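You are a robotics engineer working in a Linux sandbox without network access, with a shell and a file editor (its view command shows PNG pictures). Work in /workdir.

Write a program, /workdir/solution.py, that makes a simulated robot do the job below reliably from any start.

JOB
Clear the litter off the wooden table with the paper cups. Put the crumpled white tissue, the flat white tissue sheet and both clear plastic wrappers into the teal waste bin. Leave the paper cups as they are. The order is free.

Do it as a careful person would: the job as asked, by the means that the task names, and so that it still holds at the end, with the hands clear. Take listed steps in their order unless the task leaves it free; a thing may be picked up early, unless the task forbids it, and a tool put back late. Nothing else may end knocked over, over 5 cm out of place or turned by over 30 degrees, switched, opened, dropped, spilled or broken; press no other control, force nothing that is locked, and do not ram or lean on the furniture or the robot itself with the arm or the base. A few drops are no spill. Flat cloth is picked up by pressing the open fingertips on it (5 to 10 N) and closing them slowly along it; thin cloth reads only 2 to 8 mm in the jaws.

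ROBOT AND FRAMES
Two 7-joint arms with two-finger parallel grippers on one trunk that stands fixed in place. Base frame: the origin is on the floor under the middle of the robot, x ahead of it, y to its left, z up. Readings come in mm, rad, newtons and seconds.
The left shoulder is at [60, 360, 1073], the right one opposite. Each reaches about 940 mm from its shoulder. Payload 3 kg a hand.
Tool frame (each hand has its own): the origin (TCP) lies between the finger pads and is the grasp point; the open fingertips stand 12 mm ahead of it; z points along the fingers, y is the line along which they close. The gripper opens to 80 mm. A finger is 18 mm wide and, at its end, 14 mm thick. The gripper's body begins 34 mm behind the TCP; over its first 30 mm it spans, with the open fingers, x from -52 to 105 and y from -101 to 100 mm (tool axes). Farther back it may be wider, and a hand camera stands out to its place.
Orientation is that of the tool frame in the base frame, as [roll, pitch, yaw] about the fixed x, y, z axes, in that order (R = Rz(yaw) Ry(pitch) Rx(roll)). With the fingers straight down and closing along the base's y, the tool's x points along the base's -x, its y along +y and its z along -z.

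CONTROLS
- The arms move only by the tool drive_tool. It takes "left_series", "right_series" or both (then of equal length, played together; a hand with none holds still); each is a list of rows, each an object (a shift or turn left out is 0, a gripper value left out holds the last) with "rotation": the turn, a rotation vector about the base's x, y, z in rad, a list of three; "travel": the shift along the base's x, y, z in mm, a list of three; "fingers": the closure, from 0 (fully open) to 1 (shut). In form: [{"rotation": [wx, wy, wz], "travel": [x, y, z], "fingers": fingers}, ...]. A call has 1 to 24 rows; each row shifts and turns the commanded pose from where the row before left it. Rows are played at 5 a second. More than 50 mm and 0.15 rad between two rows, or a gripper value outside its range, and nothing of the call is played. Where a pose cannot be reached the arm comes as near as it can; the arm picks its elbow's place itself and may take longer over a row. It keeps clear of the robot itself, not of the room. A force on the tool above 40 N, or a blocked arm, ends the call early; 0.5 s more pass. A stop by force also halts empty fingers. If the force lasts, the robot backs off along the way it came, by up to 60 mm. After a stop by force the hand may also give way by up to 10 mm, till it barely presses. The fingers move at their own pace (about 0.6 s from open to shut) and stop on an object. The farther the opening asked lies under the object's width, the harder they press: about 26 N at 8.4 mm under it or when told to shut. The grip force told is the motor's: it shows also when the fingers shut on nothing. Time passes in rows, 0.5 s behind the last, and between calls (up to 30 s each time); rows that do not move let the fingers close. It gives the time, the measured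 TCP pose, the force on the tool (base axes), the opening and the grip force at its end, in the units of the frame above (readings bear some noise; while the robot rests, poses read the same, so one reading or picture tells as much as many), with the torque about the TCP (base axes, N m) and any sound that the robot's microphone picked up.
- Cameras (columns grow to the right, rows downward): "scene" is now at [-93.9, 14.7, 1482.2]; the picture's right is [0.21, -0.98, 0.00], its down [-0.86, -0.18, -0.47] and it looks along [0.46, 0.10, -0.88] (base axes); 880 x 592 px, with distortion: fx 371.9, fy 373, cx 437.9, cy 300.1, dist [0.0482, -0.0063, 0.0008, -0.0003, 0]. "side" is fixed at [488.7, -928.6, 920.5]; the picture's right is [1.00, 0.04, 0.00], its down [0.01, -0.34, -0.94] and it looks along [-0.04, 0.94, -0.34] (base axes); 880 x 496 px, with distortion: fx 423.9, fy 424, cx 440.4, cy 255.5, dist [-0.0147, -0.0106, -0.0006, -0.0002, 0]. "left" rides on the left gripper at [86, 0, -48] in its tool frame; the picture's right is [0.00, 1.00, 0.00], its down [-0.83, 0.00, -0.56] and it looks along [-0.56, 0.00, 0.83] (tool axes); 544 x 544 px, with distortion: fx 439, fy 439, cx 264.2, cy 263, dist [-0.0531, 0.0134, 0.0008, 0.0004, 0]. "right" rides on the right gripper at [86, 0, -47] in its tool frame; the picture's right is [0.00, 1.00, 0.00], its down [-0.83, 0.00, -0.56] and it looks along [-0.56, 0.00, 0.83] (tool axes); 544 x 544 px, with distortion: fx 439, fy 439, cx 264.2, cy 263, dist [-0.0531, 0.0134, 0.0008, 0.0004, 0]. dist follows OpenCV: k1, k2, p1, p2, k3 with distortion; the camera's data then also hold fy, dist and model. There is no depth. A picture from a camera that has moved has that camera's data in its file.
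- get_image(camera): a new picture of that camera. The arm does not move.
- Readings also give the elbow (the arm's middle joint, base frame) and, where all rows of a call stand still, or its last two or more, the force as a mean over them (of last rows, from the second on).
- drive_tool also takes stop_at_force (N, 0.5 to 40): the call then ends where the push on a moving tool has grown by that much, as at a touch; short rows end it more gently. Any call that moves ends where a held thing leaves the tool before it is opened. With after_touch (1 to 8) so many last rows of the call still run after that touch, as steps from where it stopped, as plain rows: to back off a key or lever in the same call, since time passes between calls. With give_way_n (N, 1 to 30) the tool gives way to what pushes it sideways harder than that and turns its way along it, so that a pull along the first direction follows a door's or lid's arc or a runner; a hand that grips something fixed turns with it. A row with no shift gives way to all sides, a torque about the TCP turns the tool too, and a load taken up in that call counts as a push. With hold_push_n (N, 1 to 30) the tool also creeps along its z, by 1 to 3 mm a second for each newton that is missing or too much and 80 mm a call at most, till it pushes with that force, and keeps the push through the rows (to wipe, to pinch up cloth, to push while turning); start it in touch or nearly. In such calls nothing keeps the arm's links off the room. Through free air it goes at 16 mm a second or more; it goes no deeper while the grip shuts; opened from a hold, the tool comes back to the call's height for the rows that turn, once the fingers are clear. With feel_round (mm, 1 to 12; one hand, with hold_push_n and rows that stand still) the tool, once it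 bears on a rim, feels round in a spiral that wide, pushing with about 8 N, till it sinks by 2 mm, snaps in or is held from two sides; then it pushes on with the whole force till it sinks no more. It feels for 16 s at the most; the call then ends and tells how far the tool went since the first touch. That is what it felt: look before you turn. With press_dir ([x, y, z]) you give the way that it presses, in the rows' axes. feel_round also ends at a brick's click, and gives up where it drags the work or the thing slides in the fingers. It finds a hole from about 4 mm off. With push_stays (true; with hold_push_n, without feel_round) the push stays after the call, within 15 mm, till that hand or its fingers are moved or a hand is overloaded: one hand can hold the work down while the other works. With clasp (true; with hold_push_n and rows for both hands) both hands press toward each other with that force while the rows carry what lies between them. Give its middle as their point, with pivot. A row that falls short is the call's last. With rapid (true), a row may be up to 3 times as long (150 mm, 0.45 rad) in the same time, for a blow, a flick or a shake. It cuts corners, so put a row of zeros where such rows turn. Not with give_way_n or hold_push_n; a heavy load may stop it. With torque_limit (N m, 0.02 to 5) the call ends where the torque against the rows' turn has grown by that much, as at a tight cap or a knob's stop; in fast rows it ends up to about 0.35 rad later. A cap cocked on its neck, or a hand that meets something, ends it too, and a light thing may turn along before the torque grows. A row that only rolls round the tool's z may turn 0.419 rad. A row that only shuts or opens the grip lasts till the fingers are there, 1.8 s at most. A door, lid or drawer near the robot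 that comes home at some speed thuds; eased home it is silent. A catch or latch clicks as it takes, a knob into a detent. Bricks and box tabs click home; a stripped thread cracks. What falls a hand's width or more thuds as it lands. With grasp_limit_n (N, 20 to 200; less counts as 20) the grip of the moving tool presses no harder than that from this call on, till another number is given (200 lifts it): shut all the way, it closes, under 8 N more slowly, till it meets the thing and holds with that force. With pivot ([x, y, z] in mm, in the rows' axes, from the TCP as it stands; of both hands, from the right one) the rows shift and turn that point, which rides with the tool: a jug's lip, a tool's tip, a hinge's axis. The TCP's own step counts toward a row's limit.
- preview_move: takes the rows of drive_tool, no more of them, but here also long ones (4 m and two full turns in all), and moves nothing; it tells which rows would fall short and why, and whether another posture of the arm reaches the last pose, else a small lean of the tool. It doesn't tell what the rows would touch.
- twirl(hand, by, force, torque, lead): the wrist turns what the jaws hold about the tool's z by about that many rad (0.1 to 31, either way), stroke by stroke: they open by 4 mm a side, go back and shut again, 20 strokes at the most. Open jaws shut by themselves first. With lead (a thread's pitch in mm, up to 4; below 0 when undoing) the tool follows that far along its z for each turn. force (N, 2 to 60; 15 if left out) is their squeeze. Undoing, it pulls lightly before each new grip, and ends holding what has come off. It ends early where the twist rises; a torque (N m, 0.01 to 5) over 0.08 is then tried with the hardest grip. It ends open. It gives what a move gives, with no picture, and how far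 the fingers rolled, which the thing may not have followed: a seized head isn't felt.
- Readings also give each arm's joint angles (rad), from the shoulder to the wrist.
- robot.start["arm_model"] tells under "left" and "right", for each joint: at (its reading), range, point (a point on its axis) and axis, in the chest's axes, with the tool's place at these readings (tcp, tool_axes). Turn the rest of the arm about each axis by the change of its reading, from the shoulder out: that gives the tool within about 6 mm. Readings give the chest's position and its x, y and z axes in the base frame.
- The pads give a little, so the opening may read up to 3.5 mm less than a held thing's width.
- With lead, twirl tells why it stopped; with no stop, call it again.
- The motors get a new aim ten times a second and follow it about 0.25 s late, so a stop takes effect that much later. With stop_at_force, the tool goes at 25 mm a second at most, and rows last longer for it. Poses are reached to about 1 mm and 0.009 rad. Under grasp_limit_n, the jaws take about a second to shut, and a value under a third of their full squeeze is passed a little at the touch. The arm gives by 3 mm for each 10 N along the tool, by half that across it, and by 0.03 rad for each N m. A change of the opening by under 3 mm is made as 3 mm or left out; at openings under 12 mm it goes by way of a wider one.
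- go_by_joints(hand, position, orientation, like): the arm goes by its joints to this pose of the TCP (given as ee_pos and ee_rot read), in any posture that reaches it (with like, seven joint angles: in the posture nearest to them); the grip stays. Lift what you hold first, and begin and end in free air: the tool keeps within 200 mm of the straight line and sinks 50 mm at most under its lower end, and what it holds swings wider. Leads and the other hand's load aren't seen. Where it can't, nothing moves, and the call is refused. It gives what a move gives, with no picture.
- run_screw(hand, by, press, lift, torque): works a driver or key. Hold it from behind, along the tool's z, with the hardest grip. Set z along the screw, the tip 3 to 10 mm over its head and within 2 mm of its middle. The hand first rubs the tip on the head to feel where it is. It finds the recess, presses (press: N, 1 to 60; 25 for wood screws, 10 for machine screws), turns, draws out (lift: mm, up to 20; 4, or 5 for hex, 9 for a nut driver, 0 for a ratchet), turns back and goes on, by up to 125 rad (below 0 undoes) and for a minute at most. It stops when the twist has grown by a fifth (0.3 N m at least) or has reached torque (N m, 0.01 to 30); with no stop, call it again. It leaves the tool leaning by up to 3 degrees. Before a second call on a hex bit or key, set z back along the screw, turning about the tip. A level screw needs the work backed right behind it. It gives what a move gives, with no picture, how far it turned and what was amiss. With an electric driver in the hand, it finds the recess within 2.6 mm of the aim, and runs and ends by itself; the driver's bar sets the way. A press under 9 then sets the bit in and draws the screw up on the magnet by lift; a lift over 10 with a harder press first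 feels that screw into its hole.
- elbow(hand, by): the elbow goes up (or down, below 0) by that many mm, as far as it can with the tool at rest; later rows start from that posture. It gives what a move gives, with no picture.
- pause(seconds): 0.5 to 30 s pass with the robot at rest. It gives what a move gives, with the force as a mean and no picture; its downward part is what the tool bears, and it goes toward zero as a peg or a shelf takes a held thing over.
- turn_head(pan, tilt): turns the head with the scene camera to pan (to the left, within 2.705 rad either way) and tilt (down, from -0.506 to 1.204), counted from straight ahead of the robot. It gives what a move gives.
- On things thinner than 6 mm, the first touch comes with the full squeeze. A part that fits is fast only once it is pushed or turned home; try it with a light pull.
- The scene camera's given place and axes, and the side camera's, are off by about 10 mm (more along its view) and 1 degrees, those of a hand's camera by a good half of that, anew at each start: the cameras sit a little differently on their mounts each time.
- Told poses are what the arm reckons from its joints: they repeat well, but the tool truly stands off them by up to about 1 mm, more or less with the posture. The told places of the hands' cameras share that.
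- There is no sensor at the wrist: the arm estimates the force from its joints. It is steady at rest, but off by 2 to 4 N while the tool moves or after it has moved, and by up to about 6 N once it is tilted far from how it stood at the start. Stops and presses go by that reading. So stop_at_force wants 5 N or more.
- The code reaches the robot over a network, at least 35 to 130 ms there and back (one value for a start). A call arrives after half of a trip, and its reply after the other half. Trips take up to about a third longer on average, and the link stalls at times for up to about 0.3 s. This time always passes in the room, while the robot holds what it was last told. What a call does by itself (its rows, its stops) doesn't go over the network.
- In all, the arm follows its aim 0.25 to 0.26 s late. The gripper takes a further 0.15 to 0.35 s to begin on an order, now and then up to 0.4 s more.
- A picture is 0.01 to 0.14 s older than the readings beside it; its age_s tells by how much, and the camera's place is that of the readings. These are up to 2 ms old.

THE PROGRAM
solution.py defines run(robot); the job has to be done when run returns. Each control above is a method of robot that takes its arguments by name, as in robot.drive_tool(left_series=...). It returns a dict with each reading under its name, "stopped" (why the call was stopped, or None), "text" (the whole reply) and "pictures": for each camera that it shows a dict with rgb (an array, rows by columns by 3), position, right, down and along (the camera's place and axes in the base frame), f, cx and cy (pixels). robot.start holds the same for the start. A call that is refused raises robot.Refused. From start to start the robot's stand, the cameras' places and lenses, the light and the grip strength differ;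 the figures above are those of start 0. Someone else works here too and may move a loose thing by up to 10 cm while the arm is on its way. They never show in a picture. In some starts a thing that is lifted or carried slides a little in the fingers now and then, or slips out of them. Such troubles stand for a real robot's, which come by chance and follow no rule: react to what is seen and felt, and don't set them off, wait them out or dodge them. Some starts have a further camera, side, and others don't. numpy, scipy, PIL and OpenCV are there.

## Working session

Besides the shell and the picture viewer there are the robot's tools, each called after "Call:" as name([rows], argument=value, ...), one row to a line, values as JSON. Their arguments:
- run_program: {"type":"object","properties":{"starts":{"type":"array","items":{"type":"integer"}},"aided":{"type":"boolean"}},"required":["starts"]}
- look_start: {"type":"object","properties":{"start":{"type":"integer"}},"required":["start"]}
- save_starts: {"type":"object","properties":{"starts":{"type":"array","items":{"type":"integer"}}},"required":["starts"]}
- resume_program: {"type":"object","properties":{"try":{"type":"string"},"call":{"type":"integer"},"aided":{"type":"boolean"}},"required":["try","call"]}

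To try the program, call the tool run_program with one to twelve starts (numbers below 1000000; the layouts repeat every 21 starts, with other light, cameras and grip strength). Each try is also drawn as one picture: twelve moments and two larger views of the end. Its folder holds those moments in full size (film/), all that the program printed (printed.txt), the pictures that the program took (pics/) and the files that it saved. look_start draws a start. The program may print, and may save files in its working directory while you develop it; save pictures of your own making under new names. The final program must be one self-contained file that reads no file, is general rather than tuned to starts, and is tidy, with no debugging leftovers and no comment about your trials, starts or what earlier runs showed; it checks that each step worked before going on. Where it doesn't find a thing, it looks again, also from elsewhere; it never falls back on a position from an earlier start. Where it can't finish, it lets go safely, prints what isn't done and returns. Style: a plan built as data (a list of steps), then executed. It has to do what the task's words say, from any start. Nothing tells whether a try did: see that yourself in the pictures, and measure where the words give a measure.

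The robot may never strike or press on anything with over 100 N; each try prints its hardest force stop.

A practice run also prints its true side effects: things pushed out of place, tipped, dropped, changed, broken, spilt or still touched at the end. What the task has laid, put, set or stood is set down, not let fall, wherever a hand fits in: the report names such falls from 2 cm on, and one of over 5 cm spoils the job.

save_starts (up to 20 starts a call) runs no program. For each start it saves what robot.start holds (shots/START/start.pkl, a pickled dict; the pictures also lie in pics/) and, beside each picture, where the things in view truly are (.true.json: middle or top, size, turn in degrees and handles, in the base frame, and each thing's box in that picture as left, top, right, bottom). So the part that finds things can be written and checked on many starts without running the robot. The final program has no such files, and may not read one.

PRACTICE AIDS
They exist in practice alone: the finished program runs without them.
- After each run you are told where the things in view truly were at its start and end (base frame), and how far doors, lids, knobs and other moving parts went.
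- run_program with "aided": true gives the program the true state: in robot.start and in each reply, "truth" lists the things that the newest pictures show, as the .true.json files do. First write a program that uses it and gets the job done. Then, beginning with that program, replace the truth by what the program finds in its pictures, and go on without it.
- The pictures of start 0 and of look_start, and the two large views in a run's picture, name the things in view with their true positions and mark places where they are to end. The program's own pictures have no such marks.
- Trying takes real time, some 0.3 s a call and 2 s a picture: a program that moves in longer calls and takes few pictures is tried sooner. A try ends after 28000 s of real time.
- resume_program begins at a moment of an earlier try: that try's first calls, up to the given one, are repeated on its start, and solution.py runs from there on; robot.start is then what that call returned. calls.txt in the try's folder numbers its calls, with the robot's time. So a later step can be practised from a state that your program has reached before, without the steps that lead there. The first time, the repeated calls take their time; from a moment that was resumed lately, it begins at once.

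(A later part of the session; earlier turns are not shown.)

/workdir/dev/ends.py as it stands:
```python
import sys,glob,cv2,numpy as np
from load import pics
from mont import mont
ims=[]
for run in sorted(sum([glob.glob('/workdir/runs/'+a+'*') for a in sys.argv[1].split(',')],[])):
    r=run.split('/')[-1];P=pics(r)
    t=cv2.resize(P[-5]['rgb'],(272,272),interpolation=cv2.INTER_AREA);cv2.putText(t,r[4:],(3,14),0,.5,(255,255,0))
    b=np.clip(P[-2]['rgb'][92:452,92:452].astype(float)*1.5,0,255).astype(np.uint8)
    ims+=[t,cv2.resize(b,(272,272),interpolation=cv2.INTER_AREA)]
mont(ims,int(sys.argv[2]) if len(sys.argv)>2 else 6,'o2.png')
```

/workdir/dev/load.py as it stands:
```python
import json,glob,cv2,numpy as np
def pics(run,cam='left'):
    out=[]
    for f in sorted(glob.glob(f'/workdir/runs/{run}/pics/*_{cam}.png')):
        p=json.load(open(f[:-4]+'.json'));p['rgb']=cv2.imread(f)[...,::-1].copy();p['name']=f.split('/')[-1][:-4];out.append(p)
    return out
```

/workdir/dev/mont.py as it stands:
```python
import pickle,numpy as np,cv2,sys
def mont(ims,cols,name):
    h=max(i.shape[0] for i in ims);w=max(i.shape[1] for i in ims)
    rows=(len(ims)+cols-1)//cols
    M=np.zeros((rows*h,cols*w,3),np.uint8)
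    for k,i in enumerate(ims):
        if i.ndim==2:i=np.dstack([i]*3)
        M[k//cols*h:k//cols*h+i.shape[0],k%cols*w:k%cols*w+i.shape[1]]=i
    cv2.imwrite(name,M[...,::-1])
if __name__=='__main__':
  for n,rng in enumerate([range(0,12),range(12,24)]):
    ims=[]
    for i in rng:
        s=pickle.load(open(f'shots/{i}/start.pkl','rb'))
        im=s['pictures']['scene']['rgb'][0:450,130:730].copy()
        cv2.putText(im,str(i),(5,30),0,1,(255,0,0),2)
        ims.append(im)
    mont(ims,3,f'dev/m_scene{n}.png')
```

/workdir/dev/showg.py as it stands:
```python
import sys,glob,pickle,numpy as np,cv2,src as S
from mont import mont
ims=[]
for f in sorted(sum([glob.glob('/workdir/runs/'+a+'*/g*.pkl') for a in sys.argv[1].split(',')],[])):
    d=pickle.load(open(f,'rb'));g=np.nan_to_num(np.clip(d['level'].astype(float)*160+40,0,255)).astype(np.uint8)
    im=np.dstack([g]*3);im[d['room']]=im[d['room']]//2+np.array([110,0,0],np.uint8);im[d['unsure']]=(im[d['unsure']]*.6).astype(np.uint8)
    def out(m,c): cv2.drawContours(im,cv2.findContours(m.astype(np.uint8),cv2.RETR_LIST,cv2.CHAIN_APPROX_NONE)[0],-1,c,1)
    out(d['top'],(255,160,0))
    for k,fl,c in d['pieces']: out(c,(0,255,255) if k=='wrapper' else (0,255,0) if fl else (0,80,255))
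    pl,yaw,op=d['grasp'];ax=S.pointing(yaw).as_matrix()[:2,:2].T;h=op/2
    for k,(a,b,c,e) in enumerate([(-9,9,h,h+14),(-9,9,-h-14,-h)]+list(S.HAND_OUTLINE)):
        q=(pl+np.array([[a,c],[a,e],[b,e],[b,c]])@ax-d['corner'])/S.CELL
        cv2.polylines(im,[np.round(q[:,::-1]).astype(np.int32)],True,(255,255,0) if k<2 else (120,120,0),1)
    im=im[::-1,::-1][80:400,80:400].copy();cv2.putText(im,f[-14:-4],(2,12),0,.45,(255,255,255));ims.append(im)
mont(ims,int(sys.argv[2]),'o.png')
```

Call:
run_program(starts=[68,215,218,214], aided=true)

```text
start 68: the program ran to its end; ended at 508 s after 322 calls; force stops 0; side effects: none; picture: runs/016_start68/film.png
truly, at the start (base frame, mm): crumpled tissue middle [528.0, 72.0, 726.0]; teal waste bin middle [345.0, -172.0, 165.0], turned -90.0 degrees; clear plastic wrapper middle [542.0, 212.0, 715.0], its own corners [[497.0, 254.0, 724.0], [480.0, 212.0, 711.0], [578.0, 163.0, 718.0], [602.0, 202.0, 716.0]], 79% lying open; tissue sheet middle [651.0, 145.0, 714.0], its own corners [[576.0, 180.0, 711.0], [593.0, 94.0, 722.0], [721.0, 131.0, 720.0], [710.0, 198.0, 710.0]], 90% lying open; clear plastic wrapper middle [695.0, 210.0, 719.0], its own corners [[687.0, 253.0, 726.0], [654.0, 237.0, 725.0], [700.0, 160.0, 722.0], [721.0, 176.0, 713.0]], 73% lying open; paper cup middle [493.0, 414.0, 743.0], turned 153.0 degrees; paper cup middle [495.0, 418.0, 742.0], turned 153.0 degrees; paper cup middle [498.0, 423.0, 742.0], turned 153.0 degrees; paper cup middle [501.0, 428.0, 741.0], turned 153.0 degrees; paper cup middle [548.0, 532.0, 758.0], turned -56.0 degrees; paper cup middle [548.0, 532.0, 753.0], turned -56.0 degrees; paper cup middle [646.0, 404.0, 741.0], turned -22.0 degrees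; paper cup middle [655.0, 488.0, 742.0], turned -117.0 degrees; paper cup middle [663.0, 484.0, 742.0], turned 80.0 degrees; paper cup middle [672.0, 481.0, 741.0], turned -145.0 degrees; paper cup middle [680.0, 554.0, 795.0], turned -175.0 degrees
truly, at the end (base frame, mm): 
Done: move the arms out of the head camera's way.
Done: find the table with the cups.
Done: measure the table.
Done: find the bin.
Setback (put both wrappers into the bin): the piece slipped out on the way.
Setback (put both wrappers into the bin): the piece slipped out on the way.
Done: put both wrappers into the bin.
Setback (put the crumpled and the flat tissue into the bin): the piece slipped out on the way.
Setback (put the crumpled and the flat tissue into the bin): a finger landed on something.
Setback (put the crumpled and the flat tissue into the bin): the piece slipped out on the way.
Done: put the crumpled and the flat tissue into the bin.
Done: make sure that no litter is left on the table.
Done: make sure that nothing hangs on the bin's rim.
Done: draw the hand back.

start 215: the program ran to its end; ended at 720 s after 556 calls; force stops 1, the hardest at 40 N; side effects: none; picture: runs/016_start215/film.png
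truly, at the start (base frame, mm): crumpled tissue middle [528.0, 72.0, 726.0]; teal waste bin middle [345.0, -172.0, 165.0], turned -90.0 degrees; clear plastic wrapper middle [542.0, 212.0, 715.0], its own corners [[497.0, 254.0, 724.0], [480.0, 212.0, 711.0], [578.0, 163.0, 718.0], [602.0, 202.0, 716.0]], 79% lying open; tissue sheet middle [651.0, 145.0, 714.0], its own corners [[576.0, 180.0, 711.0], [593.0, 94.0, 722.0], [721.0, 131.0, 720.0], [710.0, 198.0, 710.0]], 90% lying open; clear plastic wrapper middle [695.0, 210.0, 719.0], its own corners [[687.0, 253.0, 726.0], [654.0, 237.0, 725.0], [700.0, 160.0, 722.0], [721.0, 176.0, 713.0]], 73% lying open; paper cup middle [493.0, 414.0, 743.0], turned 153.0 degrees; paper cup middle [495.0, 418.0, 742.0], turned 153.0 degrees; paper cup middle [498.0, 423.0, 742.0], turned 153.0 degrees; paper cup middle [501.0, 428.0, 741.0], turned 153.0 degrees; paper cup middle [548.0, 532.0, 758.0], turned -56.0 degrees; paper cup middle [548.0, 532.0, 753.0], turned -56.0 degrees; paper cup middle [646.0, 404.0, 741.0], turned -22.0 degrees; paper cup middle [655.0, 488.0, 742.0], turned -117.0 degrees; paper cup middle [680.0, 554.0, 795.0], turned -175.0 degrees; paper cup middle [663.0, 484.0, 742.0], turned 80.0 degrees; paper cup middle [681.0, 559.0, 794.0], turned -74.0 degrees
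truly, at the end (base frame, mm): 
Done: move the arms out of the head camera's way.
Done: find the table with the cups.
Done: measure the table.
Done: find the bin.
Setback (put both wrappers into the bin): the piece no longer lies where it was seen.
Setback (put both wrappers into the bin): the piece no longer lies where it was seen.
Setback (put both wrappers into the bin): the fingers closed on nothing.
Setback (put both wrappers into the bin): stopped in row 11 (left hand): the force on the tool passed its limit at 40 N (the readings are from after the stop); the commanded pose is now the measured one.
Setback (put both wrappers into the bin): no further wrapper is to be seen on the table.
Setback (put the crumpled and the flat tissue into the bin): the piece slipped out on the way.
Setback (put the crumpled and the flat tissue into the bin): no further tissue is to be seen on the table.
Done: make sure that no litter is left on the table.
Done: make sure that nothing hangs on the bin's rim.
Setback (put both wrappers into the bin): the hand cannot get at a wrapper.
Setback (put the crumpled and the flat tissue into the bin): no further tissue is to be seen on the table.
Done: draw the hand back.
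Not done: put both wrappers into the bin.
Not done: put the crumpled and the flat tissue into the bin.

start 218: the program ran to its end; ended at 831 s after 615 calls; force stops 0; side effects: none; picture: runs/016_start218/film.png
truly, at the start (base frame, mm): crumpled tissue middle [528.0, 72.0, 726.0]; teal waste bin middle [345.0, -172.0, 165.0], turned -90.0 degrees; clear plastic wrapper middle [542.0, 212.0, 715.0], its own corners [[497.0, 254.0, 724.0], [480.0, 212.0, 711.0], [578.0, 163.0, 718.0], [602.0, 202.0, 716.0]], 79% lying open; tissue sheet middle [651.0, 145.0, 714.0], its own corners [[576.0, 180.0, 711.0], [593.0, 94.0, 722.0], [721.0, 131.0, 720.0], [710.0, 198.0, 710.0]], 90% lying open; clear plastic wrapper middle [695.0, 210.0, 719.0], its own corners [[687.0, 253.0, 726.0], [654.0, 237.0, 725.0], [700.0, 160.0, 722.0], [721.0, 176.0, 713.0]], 73% lying open; paper cup middle [493.0, 414.0, 743.0], turned 153.0 degrees; paper cup middle [495.0, 418.0, 742.0], turned 153.0 degrees; paper cup middle [498.0, 423.0, 742.0], turned 153.0 degrees; paper cup middle [501.0, 428.0, 741.0], turned 153.0 degrees; paper cup middle [548.0, 532.0, 758.0], turned -56.0 degrees; paper cup middle [548.0, 532.0, 753.0], turned -56.0 degrees; paper cup middle [646.0, 404.0, 741.0], turned -22.0 degrees; paper cup middle [680.0, 554.0, 795.0], turned -175.0 degrees; paper cup middle [681.0, 559.0, 794.0], turned -74.0 degrees; paper cup middle [655.0, 488.0, 742.0], turned -117.0 degrees; paper cup middle [663.0, 484.0, 742.0], turned 80.0 degrees
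truly, at the end (base frame, mm): 
Done: move the arms out of the head camera's way.
Done: find the table with the cups.
Done: measure the table.
Done: find the bin.
Setback (put both wrappers into the bin): the piece slipped out on the way.
Done: put both wrappers into the bin.
Setback (put the crumpled and the flat tissue into the bin): the piece no longer lies where it was seen.
Setback (put the crumpled and the flat tissue into the bin): a finger landed on something.
Setback (put the crumpled and the flat tissue into the bin): a finger landed on something.
Setback (put the crumpled and the flat tissue into the bin): a finger landed on something.
Setback (put the crumpled and the flat tissue into the bin): a finger landed on something.
Setback (put the crumpled and the flat tissue into the bin): a finger landed on something.
Setback (put the crumpled and the flat tissue into the bin): a finger landed on something.
Setback (put the crumpled and the flat tissue into the bin): a finger landed on something.
Setback (make sure that no litter is left on the table): a finger landed on something.
Setback (make sure that no litter is left on the table): a finger landed on something.
Setback (make sure that no litter is left on the table): a finger landed on something.
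Done: make sure that nothing hangs on the bin's rim.
Setback (put the crumpled and the flat tissue into the bin): a finger landed on something.
Setback (put the crumpled and the flat tissue into the bin): a finger landed on something.
Setback (put the crumpled and the flat tissue into the bin): a finger landed on something.
Setback (put the crumpled and the flat tissue into the bin): the piece no longer lies where it was seen.
Done: put the crumpled and the flat tissue into the bin.
Done: make sure that no litter is left on the table.
Done: draw the hand back.

start 214: the program ran to its end; ended at 668 s after 507 calls; force stops 0; side effects: none; picture: runs/016_start214/film.png
truly, at the start (base frame, mm): crumpled tissue middle [528.0, 22.0, 726.0]; teal waste bin middle [345.0, -222.0, 165.0], turned -90.0 degrees; clear plastic wrapper middle [542.0, 162.0, 715.0], its own corners [[497.0, 204.0, 724.0], [480.0, 162.0, 711.0], [578.0, 113.0, 718.0], [602.0, 152.0, 716.0]], 79% lying open; tissue sheet middle [651.0, 95.0, 714.0], its own corners [[576.0, 130.0, 711.0], [593.0, 44.0, 722.0], [721.0, 81.0, 720.0], [710.0, 148.0, 710.0]], 90% lying open; clear plastic wrapper middle [695.0, 160.0, 719.0], its own corners [[687.0, 203.0, 726.0], [654.0, 187.0, 725.0], [700.0, 110.0, 722.0], [721.0, 126.0, 713.0]], 73% lying open; paper cup middle [646.0, 354.0, 741.0], turned -22.0 degrees; paper cup middle [493.0, 364.0, 743.0], turned 153.0 degrees; paper cup middle [495.0, 368.0, 742.0], turned 153.0 degrees; paper cup middle [498.0, 373.0, 742.0], turned 153.0 degrees; paper cup middle [501.0, 378.0, 741.0], turned 153.0 degrees; paper cup middle [741.0, 299.0, 743.0], turned 9.0 degrees; paper cup middle [741.0, 305.0, 743.0], turned 144.0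 degrees; paper cup middle [741.0, 310.0, 742.0], turned 144.0 degrees; paper cup middle [741.0, 315.0, 742.0], turned 32.0 degrees; paper cup middle [741.0, 321.0, 741.0], turned 9.0 degrees; paper cup middle [655.0, 438.0, 742.0], turned -117.0 degrees
truly, at the end (base frame, mm): 
Done: move the arms out of the head camera's way.
Done: find the table with the cups.
Done: measure the table.
Done: find the bin.
Setback (put both wrappers into the bin): the piece no longer lies where it was seen.
Setback (put both wrappers into the bin): no teal bin is to be seen.
Setback (put the crumpled and the flat tissue into the bin): the arm did not get to its place.
Setback (put the crumpled and the flat tissue into the bin): no further tissue is to be seen on the table.
Done: make sure that no litter is left on the table.
Done: make sure that nothing hangs on the bin's rim.
Setback (put both wrappers into the bin): no further wrapper is to be seen on the table.
Setback (put the crumpled and the flat tissue into the bin): no further tissue is to be seen on the table.
Done: draw the hand back.
Not done: put both wrappers into the bin.
Not done: put the crumpled and the flat tissue into the bin.
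```

```bash
cd /workdir/dev; python summ.py 016; python ends.py 016 4; python showg.py 016_start215,016_start214 6; cp o.png o3.png; python showg.py 016_start218 6; for s in 215 214; do grep -n "FAULT\|MAP\|GRASP\|RIM\|STILL" ../runs/016_start$s/log.txt | sed 's/np.float64//g; s/\(\.[0-9]\)[0-9]*/\1/g' | cut -c1-150 | head -48; done
```

```text
== 016_start214 CAL [ 9.1 -0.5  0.9] [ 0.04 -0.75 -0.92] 709.7  [ 342  , -223], .320, .136 maps 25 tz ['709.7']
  w [540. 162.] -0.52 64 <<bin>> T0.39 touch722.4 11.2/0 1.6/41 rel[347, -225, 461]
  w [686. 172.] -1.31 64 <<move>> touch722.2 11.5/0 1.9/3 rel[668, 97, 741] F0.05
  w [674.  47.] -0.79 64 T0.51 touch723.4 12.2/0 1.6/41 RIM-NONE RIM-NONE RIM-NONE RIM-NONE RIM-NONE RIM-NONE
  t [531.   3.] -1.05 80.0 <<bin>> T0.91 touch722.2 STOP<the held thing left the to>z725 18.2/7 19.5/5 rel[345, -224, 500]
  t [642.  82.] -1.05 60 <<bin>> T0.93 touch723.7 12.8/0 1.9/41
== 016_start215 CAL [-0.5 -1.4  1.9] [0.08 0.09 0.69] 710.8515  [ 343, -172], .328, .136 maps 31 tz ['711.8']
  w [541. 215.] -0.52 64 <<move>> touch722.2 12.0/0 1.6/28 rel[477, 177, 742] F-0.03
  w [489. 145.] -0.52 64 T0.43 touch722.0 11.8/0 1.6/28 RIM-NONE rel[345, -169, 429]
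  w [684. 227.] -1.31 64 <<move>> touch722.3 12.0/0 1.6/28 rel[710, 179, 741] F0.03
  w [743. 131.] -0.26 64 T0.52 touch722.0 12.6/0
  w [728. 150.] -0.52 64 T0.5 touch723.5 12.2/0 1.6/28 RIM-NONE STOP<the force on the tool pass>z938
  t [532.  52.] -1.05 80.0 <<lift>> T0.98 touch722.4 22.8/8
  t [551.  89.] -0.79 80.0 T0.99 touch722.5 23.4/11 21.6/6 rel[344, -169, 428]
== 016_start218 CAL [-3.   4.7 -3. ] [ 0.25 -0.   -0.4 ] 708.7  [ 343, -172], .310, .139 maps 25 tz ['708.7']
  w [540. 211.] -0.52 64 <<bin>> T0.4 touch722.8 11.0/0 1.8/22 rel[347, -179, 431]
  w [686. 223.] -1.31 64 <<carry>> T0.54 touch723.0 11.0/0 1.6/22
  w [572.  98.] 0.0 64 T0.43 touch724.1 13.1/0 1.6/22 rel[346, -176, 430]
  t [492.  86.] 0.0 80.0 <<move>> touch722.9 22.6/12 21.1/7 rel[579, 99, 738] F-0.05
  t [636. 123.] -0.79 60 T0.96 touch743.5
  t [636. 122.] -1.31 60 T0.97 touch742.3
  t [648. 123.] -0.79 60 T0.96 touch736.2
  t [624. 126.] -0.79 60 T0.96 touch743.6
  t [631. 111.] -0.79 60 T0.96 touch741.8
  t [624. 120.] -1.31 60 T0.96 touch743.9
  t [628. 132.] -1.31 60 T0.96 touch741.1
  t [642. 135.] -1.05 60 T0.96 touch743.3
  t [632. 111.] -1.31 60 T0.97 touch743.2
  t [617. 114.] -0.79 60 T0.97 touch741.6
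  t [644. 132.] -1.57 60 T0.98 touch736.4
  t [618. 109.] -1.31 60 T0.97 touch744.0
  t [611. 124.] -1.05 60 T0.96 touch741.7
  t [644. 106.] -1.05 60 T0.97 touch730.5 11.4/1 1.8/22 RIM-NONE rel[345, -176, 430]
  t [572. 115.] -2.36 80.0 <<move>> touch723.1 22.4/10 rel[646, 141, 738] F0.06
  t [619. 126.] 0.0 80.0 T0.95 touch722.9 STOP<the held thing left the to>z726 33.4/7 rel[344, -176, 430]
== 016_start68 CAL [-1.2  3.9 -3. ] [-0.17 -0.05 -0.08] 711.6  [ 345, -172], .329, .137 maps 11 tz ['712.6']
  w [542. 214.] -0.52 64 <<carry>> T0.41 touch722.3 12.0/0 1.7/31
  w [487. 179.] 0.0 64 T0.42 touch722.2 11.1/0 2.1/5 rel[345, -173, 430]
  w [688. 227.] -1.31 64 <<lift>> T0.56 touch722.0 10.9/0 1.7/31 rel[688, 227, 863]
  w [649. 218.] -1.31 64 T0.47 touch722.0 12.0/0 1.9/1 rel[345, -173, 430]
  t [526.  82.] -1.57 80.0 <<lift>> T0.98 touch722.3 STOP<the held thing left the to>z725 16.0/17 22.3/9
  t [528.  42.] -0.79 80.0 T0.98 touch739.3
  t [533.  38.] -0.26 80.0 T0.98 touch730.8 STOP<the held thing left the to>z734 37.0/2 10.3/9 STOP<the held thing left the to>z744 14.5/4 10.5/5 RIM-NONE rel[348, -169, 430]
  t [650. 146.] -1.05 60 <<carry>> T0.99 touch723.5 11.1/0 1.9/31
  t [610. 103.] -0.79 60 T0.99 touch723.8 12.0/0 1.9/31 RIM-NONE rel[345, -174, 429]
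16:MAP [538. 134.] 710.8 [('t', [649.0, 145.0], 3, 11092), ('t', [527.0, 71.0], 27, 5413), ('w', [541.0, 215.0], 0, 4495), ('w', [692.0, 219.0], 0, 20
23:RIM Rim(middle=array([ 343.1, -172.3]), height=(328.2), radius=(136.3))
34:MAP [538. 134.] 711.8 [('t', [649.0, 145.0], 3, 10885), ('t', [527.0, 71.0], 27, 5454), ('w', [541.0, 214.0], 0, 4437), ('w', [692.0, 218.0], 0, 20
36:GRASP wrapper [541. 215.] -0.5 64
37:FAULT ('wrapper', 0) move
52:STILL False 1.0 [-0.0 -0.0 -0.0]
65:MAP [609. 145.] 711.8 [('t', [648.0, 146.0], 3, 10973), ('t', [526.0, 72.0], 27, 5386), ('w', [473.0, 169.0], 0, 2666), ('w', [690.0, 220.0], 0, 21
67:GRASP wrapper [489. 145.] -0.5 64
68:FAULT ('wrapper', 0) None
71:STILL True 1.0 [0.3 0.4 0.5]
79:RIM Rim(middle=array([ 344.5, -169.3]), height=(326.9), radius=(136.3))
85:RIM None
100:MAP [582. 146.] 711.8 [('t', [648.0, 145.0], 3, 10894), ('t', [526.0, 72.0], 27, 5429), ('w', [691.0, 219.0], 0, 2135)]
102:GRASP wrapper [684. 227.] -1.3 64
103:FAULT ('wrapper', 1) move
118:STILL False 1.0 [-0.0  0.0  0.1]
131:MAP [608. 146.] 711.8 [('t', [646.0, 144.0], 3, 10923), ('t', [525.0, 72.0], 27, 5370), ('w', [727.0, 138.0], 0, 1068)]
133:GRASP wrapper [743. 131.] -0.2 64
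134:FAULT ('wrapper', 1) None
137:STILL True 1.0 [0.3 0.5 0.6]
156:MAP [626. 108.] 711.8 [('t', [647.0, 145.0], 3, 10939), ('t', [525.0, 72.0], 24, 5247), ('w', [726.0, 151.0], 0, 533)]
158:GRASP wrapper [728. 150.] -0.5 64
159:FAULT ('wrapper', 1) None
162:STILL True 1.0 [0.3 0.5  0.5]
170:RIM None
186:MAP [626. 111.] 711.8 [('t', [525.0, 72.0], 24, 5148)]
196:MAP [538. 134.] 711.8 [('t', [526.0, 70.0], 24, 5289)]
206:MAP [390. 144.] 711.8 [('t', [528.0, 69.0], 27, 5622)]
216:MAP [578. -21.] 711.8 [('t', [527.0, 73.0], 24, 5307)]
225:MAP [535. 305.] 711.8 []
236:MAP [728. 118.] 711.8 [('t', [523.0, 73.0], 24, 5089)]
247:MAP [523.  73.] 711.8 [('t', [527.0, 71.0], 24, 5310)]
249:GRASP tissue [532.  52.] -1.0 80.0
250:FAULT ('tissue', 0) lift
253:STILL True 1.0 [0.9 0.9 1.  ]
274:MAP [527.  71.] 711.8 [('t', [565.0, 82.0], 24, 5256)]
276:GRASP tissue [551.  89.] -0.7 80.0
277:FAULT ('tissue', 0) None
280:STILL True 1.0 [0.9 0.9 1.  ]
288:RIM Rim(middle=array([ 344.3, -169.0]), height=(326.3), radius=(136.3))
294:RIM Rim(middle=array([ 346.0, -170.2]), height=(328.8), radius=(136.3))
307:MAP [565.  82.] 711.8 []
316:MAP [390. 144.] 711.8 []
325:MAP [578. -21.] 711.8 []
334:MAP [535. 305.] 711.8 [('w', [375.0, 303.0], 0, 1048)]
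344:MAP [728. 118.] 711.8 []
355:MAP [538. 134.] 711.8 []
360:RIM Rim(middle=array([ 343.6, -171.6]), height=(331.5), radius=(135.2))
16:MAP [594. 108.] 709.7 [('t', [647.0, 95.0], 3, 10750), ('t', [526.0, 19.0], 24, 5139), ('w', [540.0, 162.0], 0, 4572), ('w', [689.0, 169.0], 0, 217
23:RIM Rim(middle=array([ 342.9  , -223.6]), height=(320.4), radius=(136.8))
34:MAP [594. 108.] 709.7 [('t', [647.0, 95.0], 3, 10723), ('t', [527.0, 19.0], 24, 5127), ('w', [540.0, 162.0], 0, 4572), ('w', [689.0, 169.0], 0, 220
36:GRASP wrapper [540. 162.] -0.5 64
37:FAULT ('wrapper', 0) bin
40:STILL True 1.0 [0.3 0.3 0.4]
48:RIM Rim(middle=array([ 347.0 , -225.5]), height=(319.8), radius=(136.8))
56:RIM Rim(middle=array([ 345.1, -221.7]), height=(325.0), radius=(136.8))
71:MAP [608.  94.] 709.7 [('t', [648.0, 95.0], 3, 10730), ('t', [527.0, 21.0], 27, 5278), ('w', [689.0, 169.0], 0, 2187)]
73:GRASP wrapper [686. 172.] -1.3 64
74:FAULT ('wrapper', 1) move
89:STILL False 1.0 [-0.0  0.0  0.1]
102:MAP [608.  95.] 709.7 [('t', [646.0, 95.0], 3, 10768), ('t', [526.0, 19.0], 24, 5136), ('w', [674.0, 48.0], 0, 425)]
104:GRASP wrapper [674.  47.] -0.7 64
105:FAULT ('wrapper', 1) None
108:STILL True 1.0 [0.4 0.5 0.6]
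116:RIM None
121:RIM None
127:RIM None
133:RIM None
139:RIM None
145:RIM None
162:MAP [600.  57.] 709.7 [('t', [644.0, 85.0], 6, 9618), ('t', [526.0, 19.0], 24, 5087)]
164:GRASP tissue [531.   3.] -1.0 80.0
165:FAULT ('tissue', 0) bin
171:RIM Rim(middle=array([ 342.4, -223.2  ]), height=(320.6), radius=(136.4))
174:STILL True 1.0 [0.8 0.9 0.9]
182:RIM Rim(middle=array([ 345.1, -224.5]), height=(320.6), radius=(136.4))
192:RIM Rim(middle=array([ 345.7, -222.4]), height=(324.6), radius=(136.4))
206:MAP [585.  52.] 709.7 [('t', [643.0, 84.0], 6, 9630)]
208:GRASP tissue [642.  82.] -1.0 60
209:FAULT ('tissue', 1) bin
212:STILL True 1.0 [0.9 0.9 0.9]
230:MAP [643.  84.] 709.7 []
239:MAP [532. 123.] 709.7 []
248:MAP [589. -32.] 709.7 []
258:MAP [741. 111.] 709.7 []
271:MAP [695. -37.] 709.7 []
280:MAP [407. 133.] 709.7 []
291:MAP [594. 108.] 709.7 []
296:RIM Rim(middle=array([ 344.3, -223.3]), height=(320.2), radius=(136.3))
305:MAP [643.  84.] 709.7 []
314:MAP [532. 123.] 709.7 []
323:MAP [589. -32.] 709.7 []
333:MAP [741. 111.] 709.7 []
344:MAP [695. -37.] 709.7 []
353:MAP [407. 133.] 709.7 []
363:MAP [643.  84.] 709.7 []
```

View /workdir/dev/o3.png

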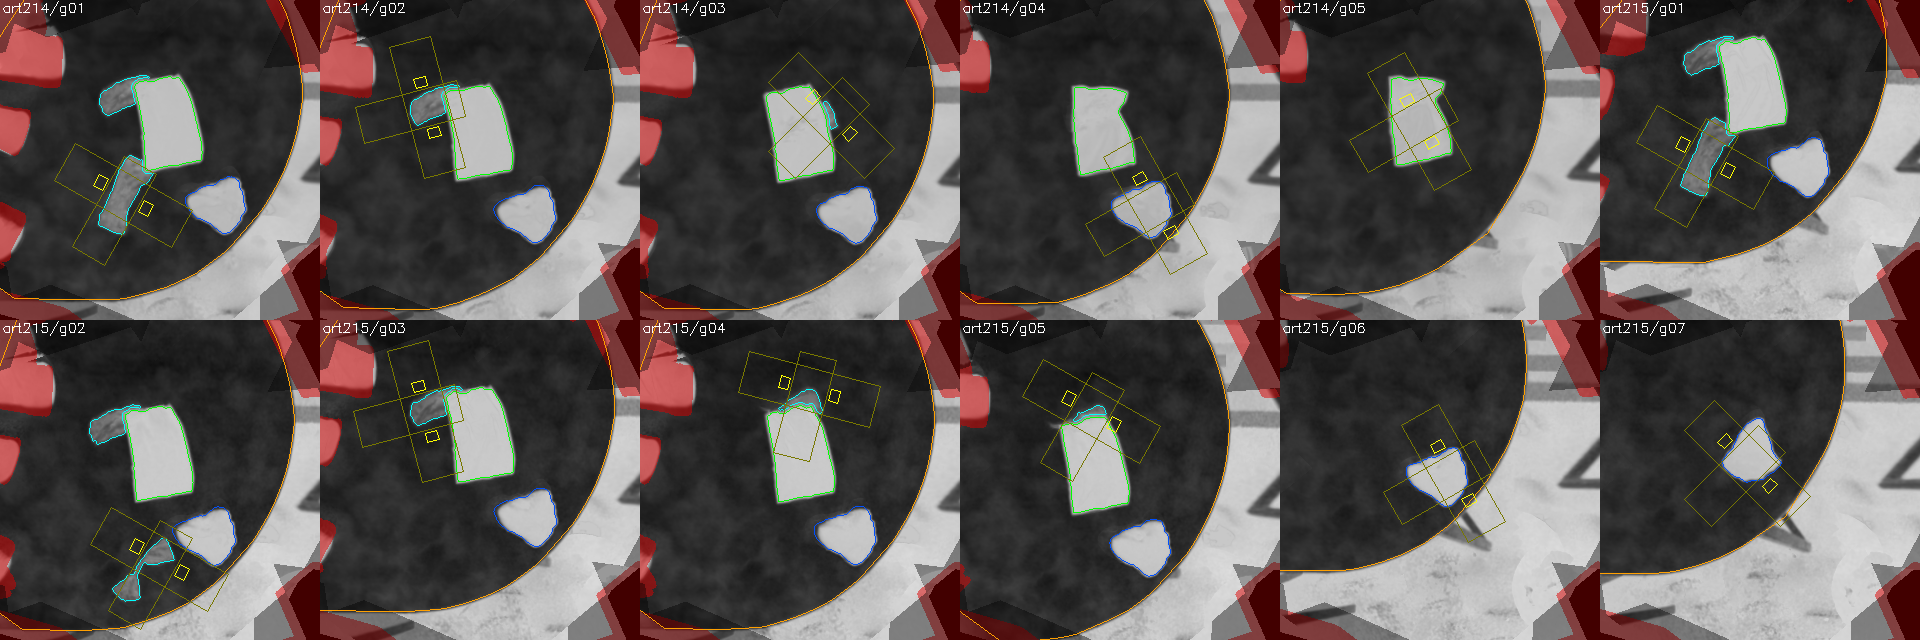

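View /workdir/dev/o2.png

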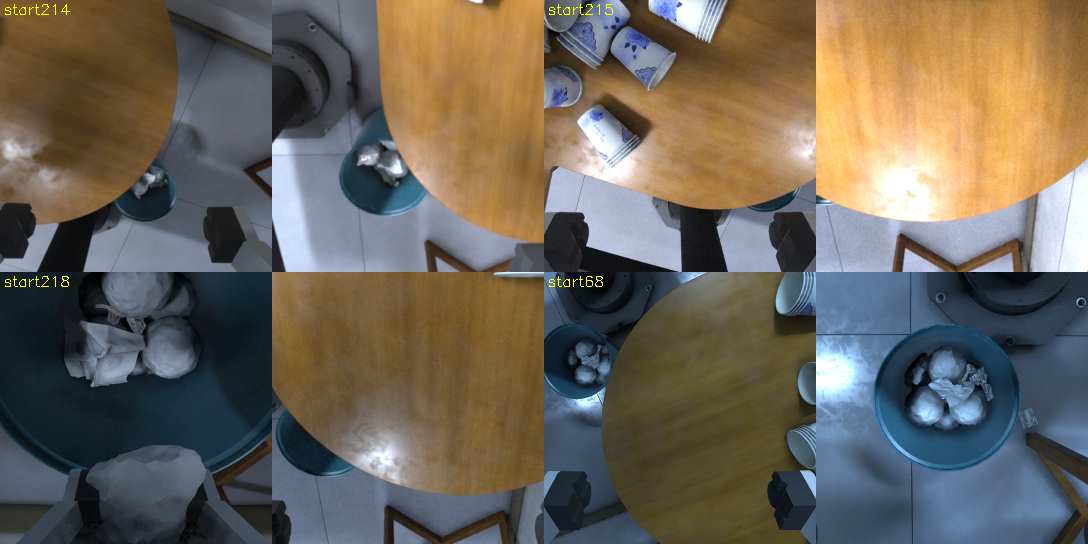

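```bash
cd /workdir/dev; sed -n '163,184p' ../runs/016_start215/log.txt | cut -c1-270; echo; sed -n '113,152p;213,222p' ../runs/016_start214/log.txt | cut -c1-230 | grep -v "preview.*True"; grep -n "get_image" ../runs/016_start214/calls.txt | sed -n '20,45p' | cut -c1-80| tr '\n' ';'
```

```text
l 233.4 3 {} [727.9 150.  812.1] -0.53 F [-1.5, 1.8, -0.8] w 64.0 0.1 None 
l 234.8 4 {} [728.6 149.5 744.5] -0.52 F [-0.4, 2.1, 0.1] w 64.0 0.0 None 
l 239.4 27 {'stop_at_force': 5} [728.5 149.2 723.5] -0.52 F [-1.6, 1.4, 0.8] w 64.0 0.1 stopped in row 21 (left hand): the force on the tool changed by as much as was asked; the commanded pose now lies on the row's line, as far along as the tool got 
l 243.8 13 {} [728.3 150.  723.6] -0.52 F [-1.8, 1.2, 1.1] w 12.2 0.0 None 
l 245.8 3 {} [728.3 149.7 723.5] -0.52 F [-2.0, 1.2, 1.1] w 1.6 28.2 None 
l 248.4 10 {} [727.9 149.9 861.3] -0.52 F [0.4, 0.7, -1.7] w 1.6 27.4 None 
l 251.7 13 {} [ 344.4 -170.3  860.8] 0.0 F [-2.1, 1.5, -2.3] w 1.6 28.1 None 
RIM None
  preview [ 337. -169.  855.] 0.0 0.5 True every row is in reach
l 253.2 4 {} [ 336.8 -169.4  855.4] -0.0 F [-2.7, 1.9, -1.1] w 1.6 27.9 None 
  preview [347. -84. 969.] -1.6 0.4 True every row is in reach
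l 256.0 13 {} [ 345.  -106.8  937.9] -1.19 F [-2.9, 1.7, -1.0] w 1.6 28.5 stopped in row 11 (left hand): the force on the tool passed its limit at 40 N (the readings are from after the stop); the commanded pose is now the measured one 
l 258.0 3 {} [ 344.9 -106.9  938. ] -1.19 F [-1.4, 1.3, -1.8] w 64.0 0.1 None 
l 259.4 3 {} [ 344.9 -106.9  938. ] -1.19 F [-1.5, 1.3, -1.7] w 80.0 0.1 None 
  preview [ 542.   41. 1092.] 0.7 0.2 True every row is in reach
l 263.0 15 {} [ 541.5   42.2 1090.9] 0.71 F [-1.6, 2.8, 0.0] w 80.0 0.0 None 
  preview [ 622.  113. 1047.] -0.4 0.45 True every row is in reach
l 265.4 9 {} [ 622.   112.8 1047.7] -0.41 F [-2.7, 2.8, 0.1] w 80.0 0.0 None 
  preview [ 629.  244. 1095.] -1.6 0.15 True every row is in reach
l 268.2 10 {} [ 629.4  243.1 1095. ] -1.6 F [-2.5, 0.1, -0.8] w 80.0 0.2 None 
  preview [ 679.  130. 1053.] -2.8 0.3 True every row is in reach
l 270.9 10 {} [ 679.5  129.7 1052.7] -2.8 F [-2.5, 1.0, -3.3] w 80.0 0.1 None 

l 174.2 3 {} [673.8  47.3 723.7] -0.79 F [0.5, -0.5, -0.7] w 1.6 41.3 None 
l 176.9 10 {} [673.4  47.7 858.9] -0.79 F [0.4, -1.4, -0.3] w 1.6 40.8 None 
l 179.7 11 {} [ 345.2 -221.4  860. ] -0.0 F [0.4, 0.5, -2.0] w 1.6 40.9 None 
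RIM None
l 181.2 4 {} [ 337.8 -223.   855.8] 0.0 F [0.9, -2.1, -1.0] w 1.6 40.9 None 
l 184.5 13 {} [ 348.8 -135.1  968.1] -1.6 F [0.5, 0.0, -1.2] w 1.6 41.1 None 
RIM None
l 188.2 15 {} [ 399.4  419.8 1081. ] 0.01 F [0.6, -1.7, -2.3] w 1.6 40.9 None 
l 193.5 17 {} [ 411.6 -209.5  855.2] -0.0 F [1.2, -1.4, -1.8] w 1.6 41.1 None 
l 196.8 13 {} [ 422.  -123.5  969. ] -1.6 F [1.1, -0.4, -1.9] w 1.6 41.1 None 
RIM None
l 200.3 14 {} [ 399.1  420.2 1079.4] -0.0 F [1.5, 0.0, -1.0] w 1.6 40.6 None 
l 206.7 17 {} [ 394.5 -209.2  855. ] -0.0 F [1.8, -1.6, -0.8] w 1.6 40.8 None 
l 210.7 13 {} [ 403.8 -123.5  969.7] -1.59 F [-0.4, 0.5, -0.1] w 1.6 41.1 None 
RIM None
l 214.3 14 {} [ 400.3  419.6 1080. ] -0.01 F [0.1, -0.4, -1.4] w 1.6 41.4 None 
l 220.3 17 {} [ 427.3 -219.1  853.1] -0.0 F [0.6, -0.8, -1.6] w 1.6 40.9 None 
l 223.7 13 {} [ 438.4 -133.9  970.4] -1.6 F [0.9, -0.5, -1.3] w 1.6 41.3 None 
RIM None
l 227.4 15 {} [ 398.9  420.3 1079.5] -0.0 F [0.3, -0.7, -0.5] w 1.6 41.3 None 
l 234.0 17 {} [ 419.9 -211.   855.6] -0.0 F [0.9, -0.8, -0.6] w 1.6 41.4 None 
l 237.3 13 {} [ 429.2 -124.9  968.8] -1.59 F [0.6, 0.7, -1.5] w 1.6 41.3 None 
RIM None
l 239.6 4 {} [ 428.6 -125.2  858.5] -1.59 F [0.9, 0.4, -1.0] w 1.6 41.0 None 
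l 241.7 8 {} [673.9  46.6 860. ] -0.79 F [0.0, -0.8, -0.7] w 1.6 41.1 None 
l 244.1 9 {} [674.2  46.9 731.6] -0.79 F [1.1, 0.0, -1.6] w 1.6 41.5 None 
l 246.1 3 {} [674.1  47.1 731.3] -0.79 F [0.7, 0.4, -1.7] w 64.0 0.1 None 
l 248.0 6 {} [673.8  46.5 859.8] -0.79 F [1.4, 0.1, -0.9] w 64.0 0.1 None 
l 249.5 3 {} [673.9  46.5 859.8] -0.79 F [1.4, 0.2, -1.1] w 80.0 0.1 None 
l 332.7 3 {} [642.   82.5 810. ] -1.05 F [-0.4, -0.4, -0.9] w 59.5 0.0 None 
l 334.1 4 {} [642.3  81.5 744.7] -1.04 F [0.4, -0.4, -1.2] w 59.5 0.0 None 
l 338.7 27 {'stop_at_force': 5} [642.9  81.4 723.7] -1.04 F [-0.7, -0.9, 0.1] w 59.5 0.0 stopped in row 20 (left hand): the force on the tool changed by as much as was asked; the commanded pose now lies on the row's line, as far a
l 343.3 13 {'hold_push_n': 6} [643.8  81.5 723.2] -1.04 F [1.2, -0.9, 4.8] w 12.8 0.1 None 
l 345.0 3 {} [643.4  82.  723.2] -1.04 F [0.3, -0.8, 4.8] w 1.9 41.2 None 
l 347.6 10 {} [642.5  82.5 857.5] -1.04 F [-0.1, -0.6, -0.3] w 1.9 40.8 None 
l 352.0 14 {} [ 280.1 -259.4  860. ] -0.05 F [-1.0, -0.4, -0.5] w 1.9 40.7 None 
l 353.7 3 {} [ 280.1 -259.3  859.9] -0.05 F [-1.0, -0.2, -0.3] w 59.8 0.0 None 
l 355.5 3 {} [ 280.1 -259.3  859.9] -0.05 F [-0.9, -0.3, -0.3] w 79.7 0.1 None 
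91:91 138.1 s get_image;96:96 144.1 s get_image;99:99 146.6 s get_image;102:102 149.3 s get_image;105:105 152.1 s get_image;109:109 158.1 s get_image;117:117 179.7 s get_image;120:120 181.3 s get_image;123:123 184.6 s get_image;126:126 189.4 s get_image;129:129 193.6 s get_image;132:132 196.9 s get_image;135:135 201.8 s get_image;138:138 206.7 s get_image;141:141 210.8 s get_image;144:144 216.2 s get_image;147:147 220.4 s get_image;150:150 223.7 s get_image;153:153 228.8 s get_image;156:156 234.0 s get_image;159:159 237.4 s get_image;168:168 252.7 s get_image;171:171 255.3 s get_image;174:174 258.1 s get_image;177:177 260.8 s get_image;181:181 268.2 s get_image;
```

```bash
cd /workdir/dev; python - <<'E'
import cv2,glob
from load import pics
from mont import mont
ims=[]
P={p['name'][:3]:p for p in pics('016_start214')}
print(list(P)[22:34])
for k in('117','120','123'): ims.append(cv2.resize(P[k]['rgb'],(400,400)))
L=open('/workdir/runs/016_start215/calls.txt').read().split('\n')
P=pics('016_start215');T={l.split()[0].zfill(3):float(l.split()[1]) for l in L if l[:1].isdigit()}
for p in P:
    if 250<T.get(p['name'][:3],0)<264: ims.append(cv2.resize(p['rgb'],(400,400)));print(p['name'])
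mont(ims,3,'o.png')
E
ls ../runs/016_start215/film
```

```text
['126', '130', '140', '143', '147', '153', '156', '163', '166', '173', '176', '183']
00_0s.png
01_31s.png
02_56s.png
03_96s.png
04_125s.png
05_182s.png
06_232s.png
07_325s.png
08_401s.png
09_524s.png
10_618s.png
11_720s.pngTraceback (most recent call last):
  File "<stdin>", line 7, in <module>
KeyError: '117'
```

View /workdir/dev/o.png

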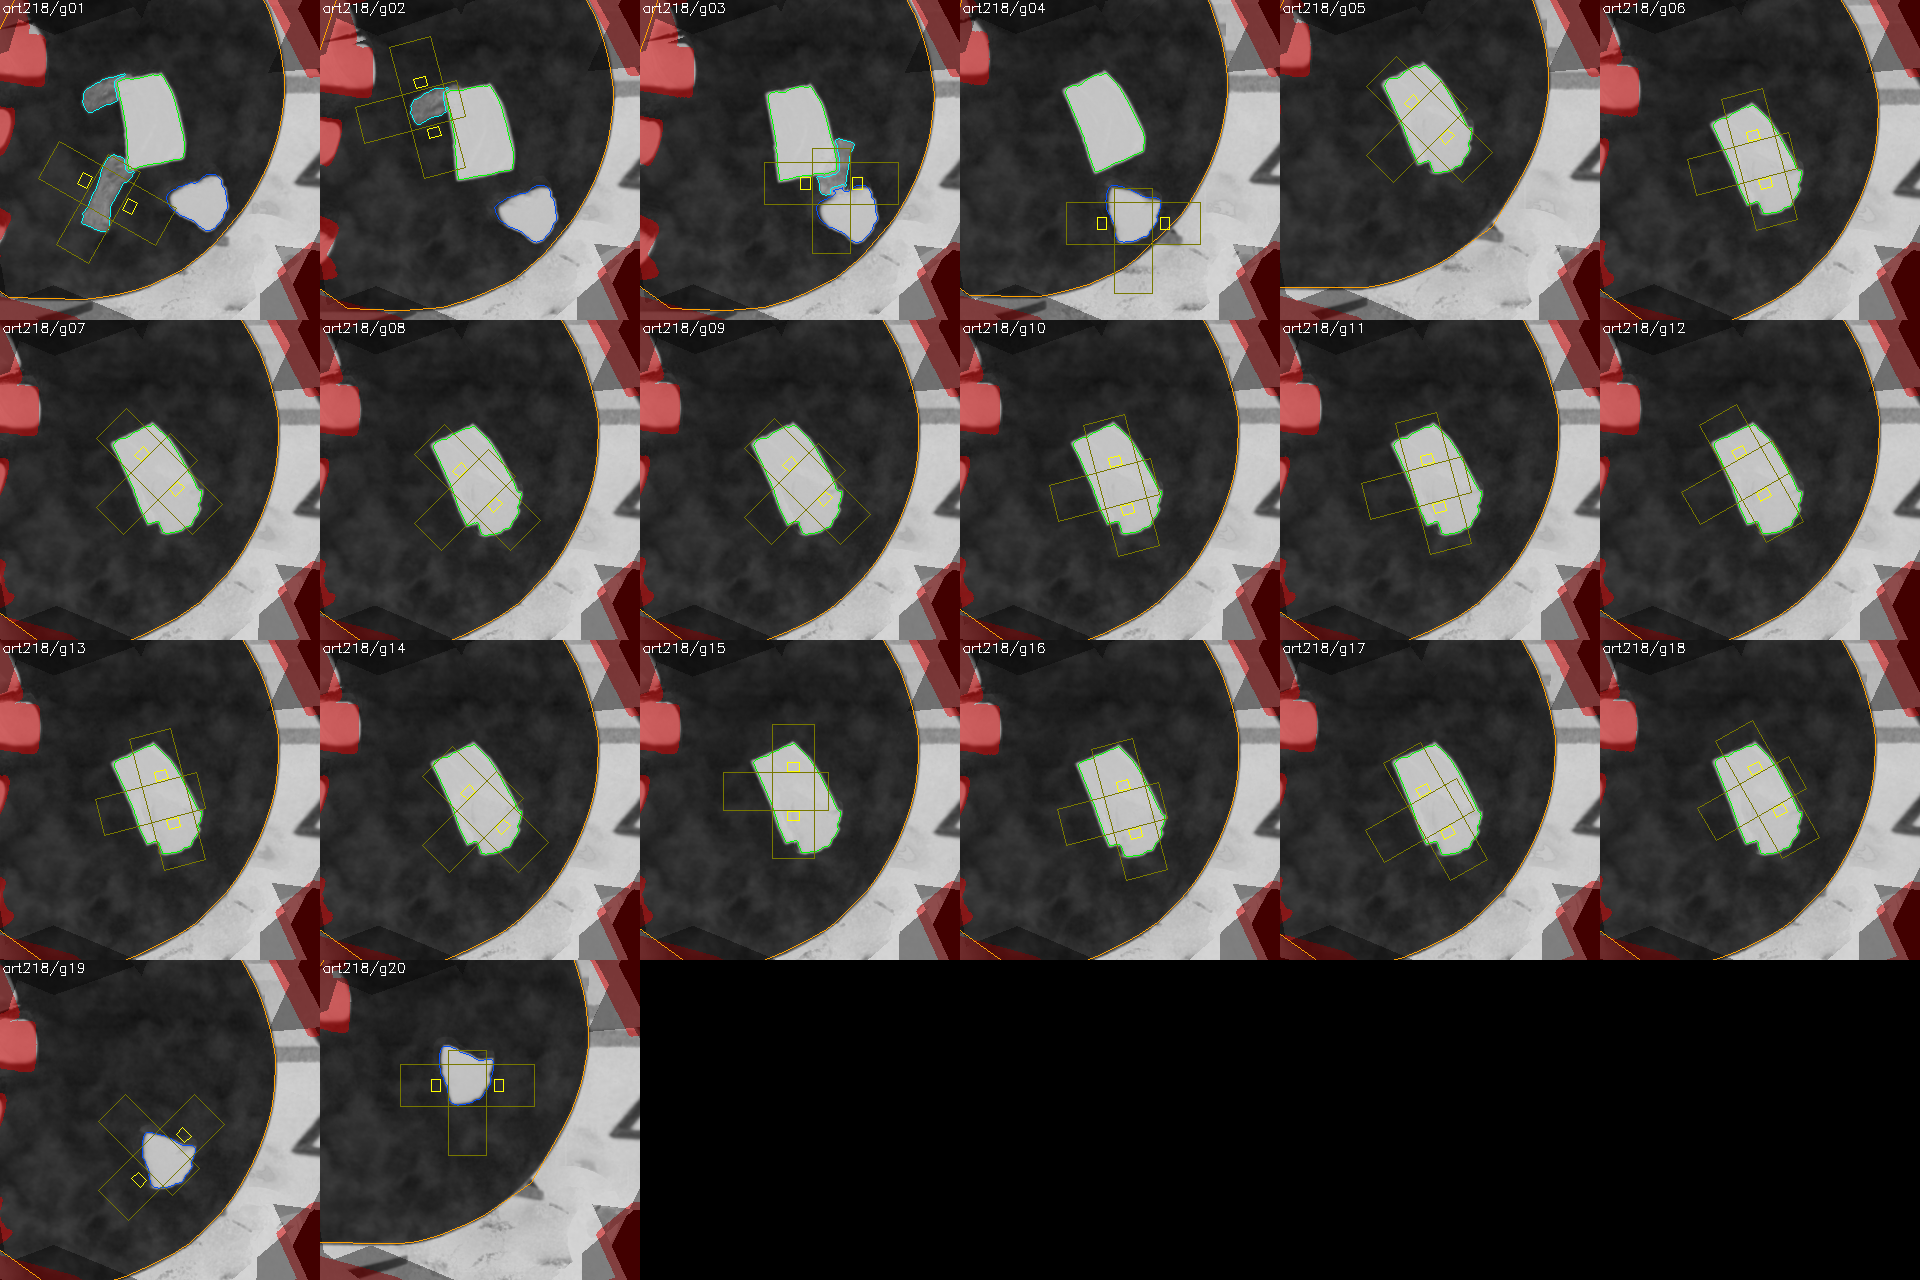

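```bash
cd /workdir/dev; python - <<'E'
import cv2,glob
from load import pics
from mont import mont
ims=[]
for r,a in(('016_start214',23),('016_start215',None)):
    P=pics(r)
    if a is None: a=[i for i,p in enumerate(P) if p['position'][1]<-150][-1];print([(i,p['name'],p['position']) for i,p in enumerate(P) if p['position'][1]<-100])
    else:
        for p in P[a-1:a+3]: ims.append(cv2.resize(p['rgb'],(380,380)));print(p['name'],p['position'])
P=pics('016_start215')
for p in P[33:37]: ims.append(cv2.resize(p['rgb'],(380,380)));print(p['name'],p['position'])
mont(ims,4,'o.png')
E
```

```text
126_left [724.7, 135.0, 1121.9]
130_left [611.9, 106.1, 856.9]
140_left [259.1, -222.1, 907.2]
143_left [284.8, -224.1, 938.3]
[(5, '028_left', [304.8, -192.5, 938.2]), (17, '098_left', [257.7, -171.6, 907.8]), (18, '105_left', [259.3, -167.6, 475.5]), (34, '198_left', [259.2, -169.3, 908.7]), (35, '201_left', [284.3, -168.9, 937.6]), (48, '251_left', [436.1, -138.8, 1156.8]), (70, '348_left', [260.0, -168.0, 909.2]), (71, '354_left', [258.6, -168.5, 475.7]), (80, '389_left', [436.7, -139.0, 1154.9]), (96, '446_left', [284.6, -171.1, 936.7]), (110, '493_left', [437.3, -139.6, 1156.7]), (130, '563_left', [437.6, -140.4, 1154.5])]
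189_left [653.9, 193.2, 859.7]
198_left [259.2, -169.3, 908.7]
201_left [284.3, -168.9, 937.6]
209_left [485.0, -5.2, 1154.4]
```

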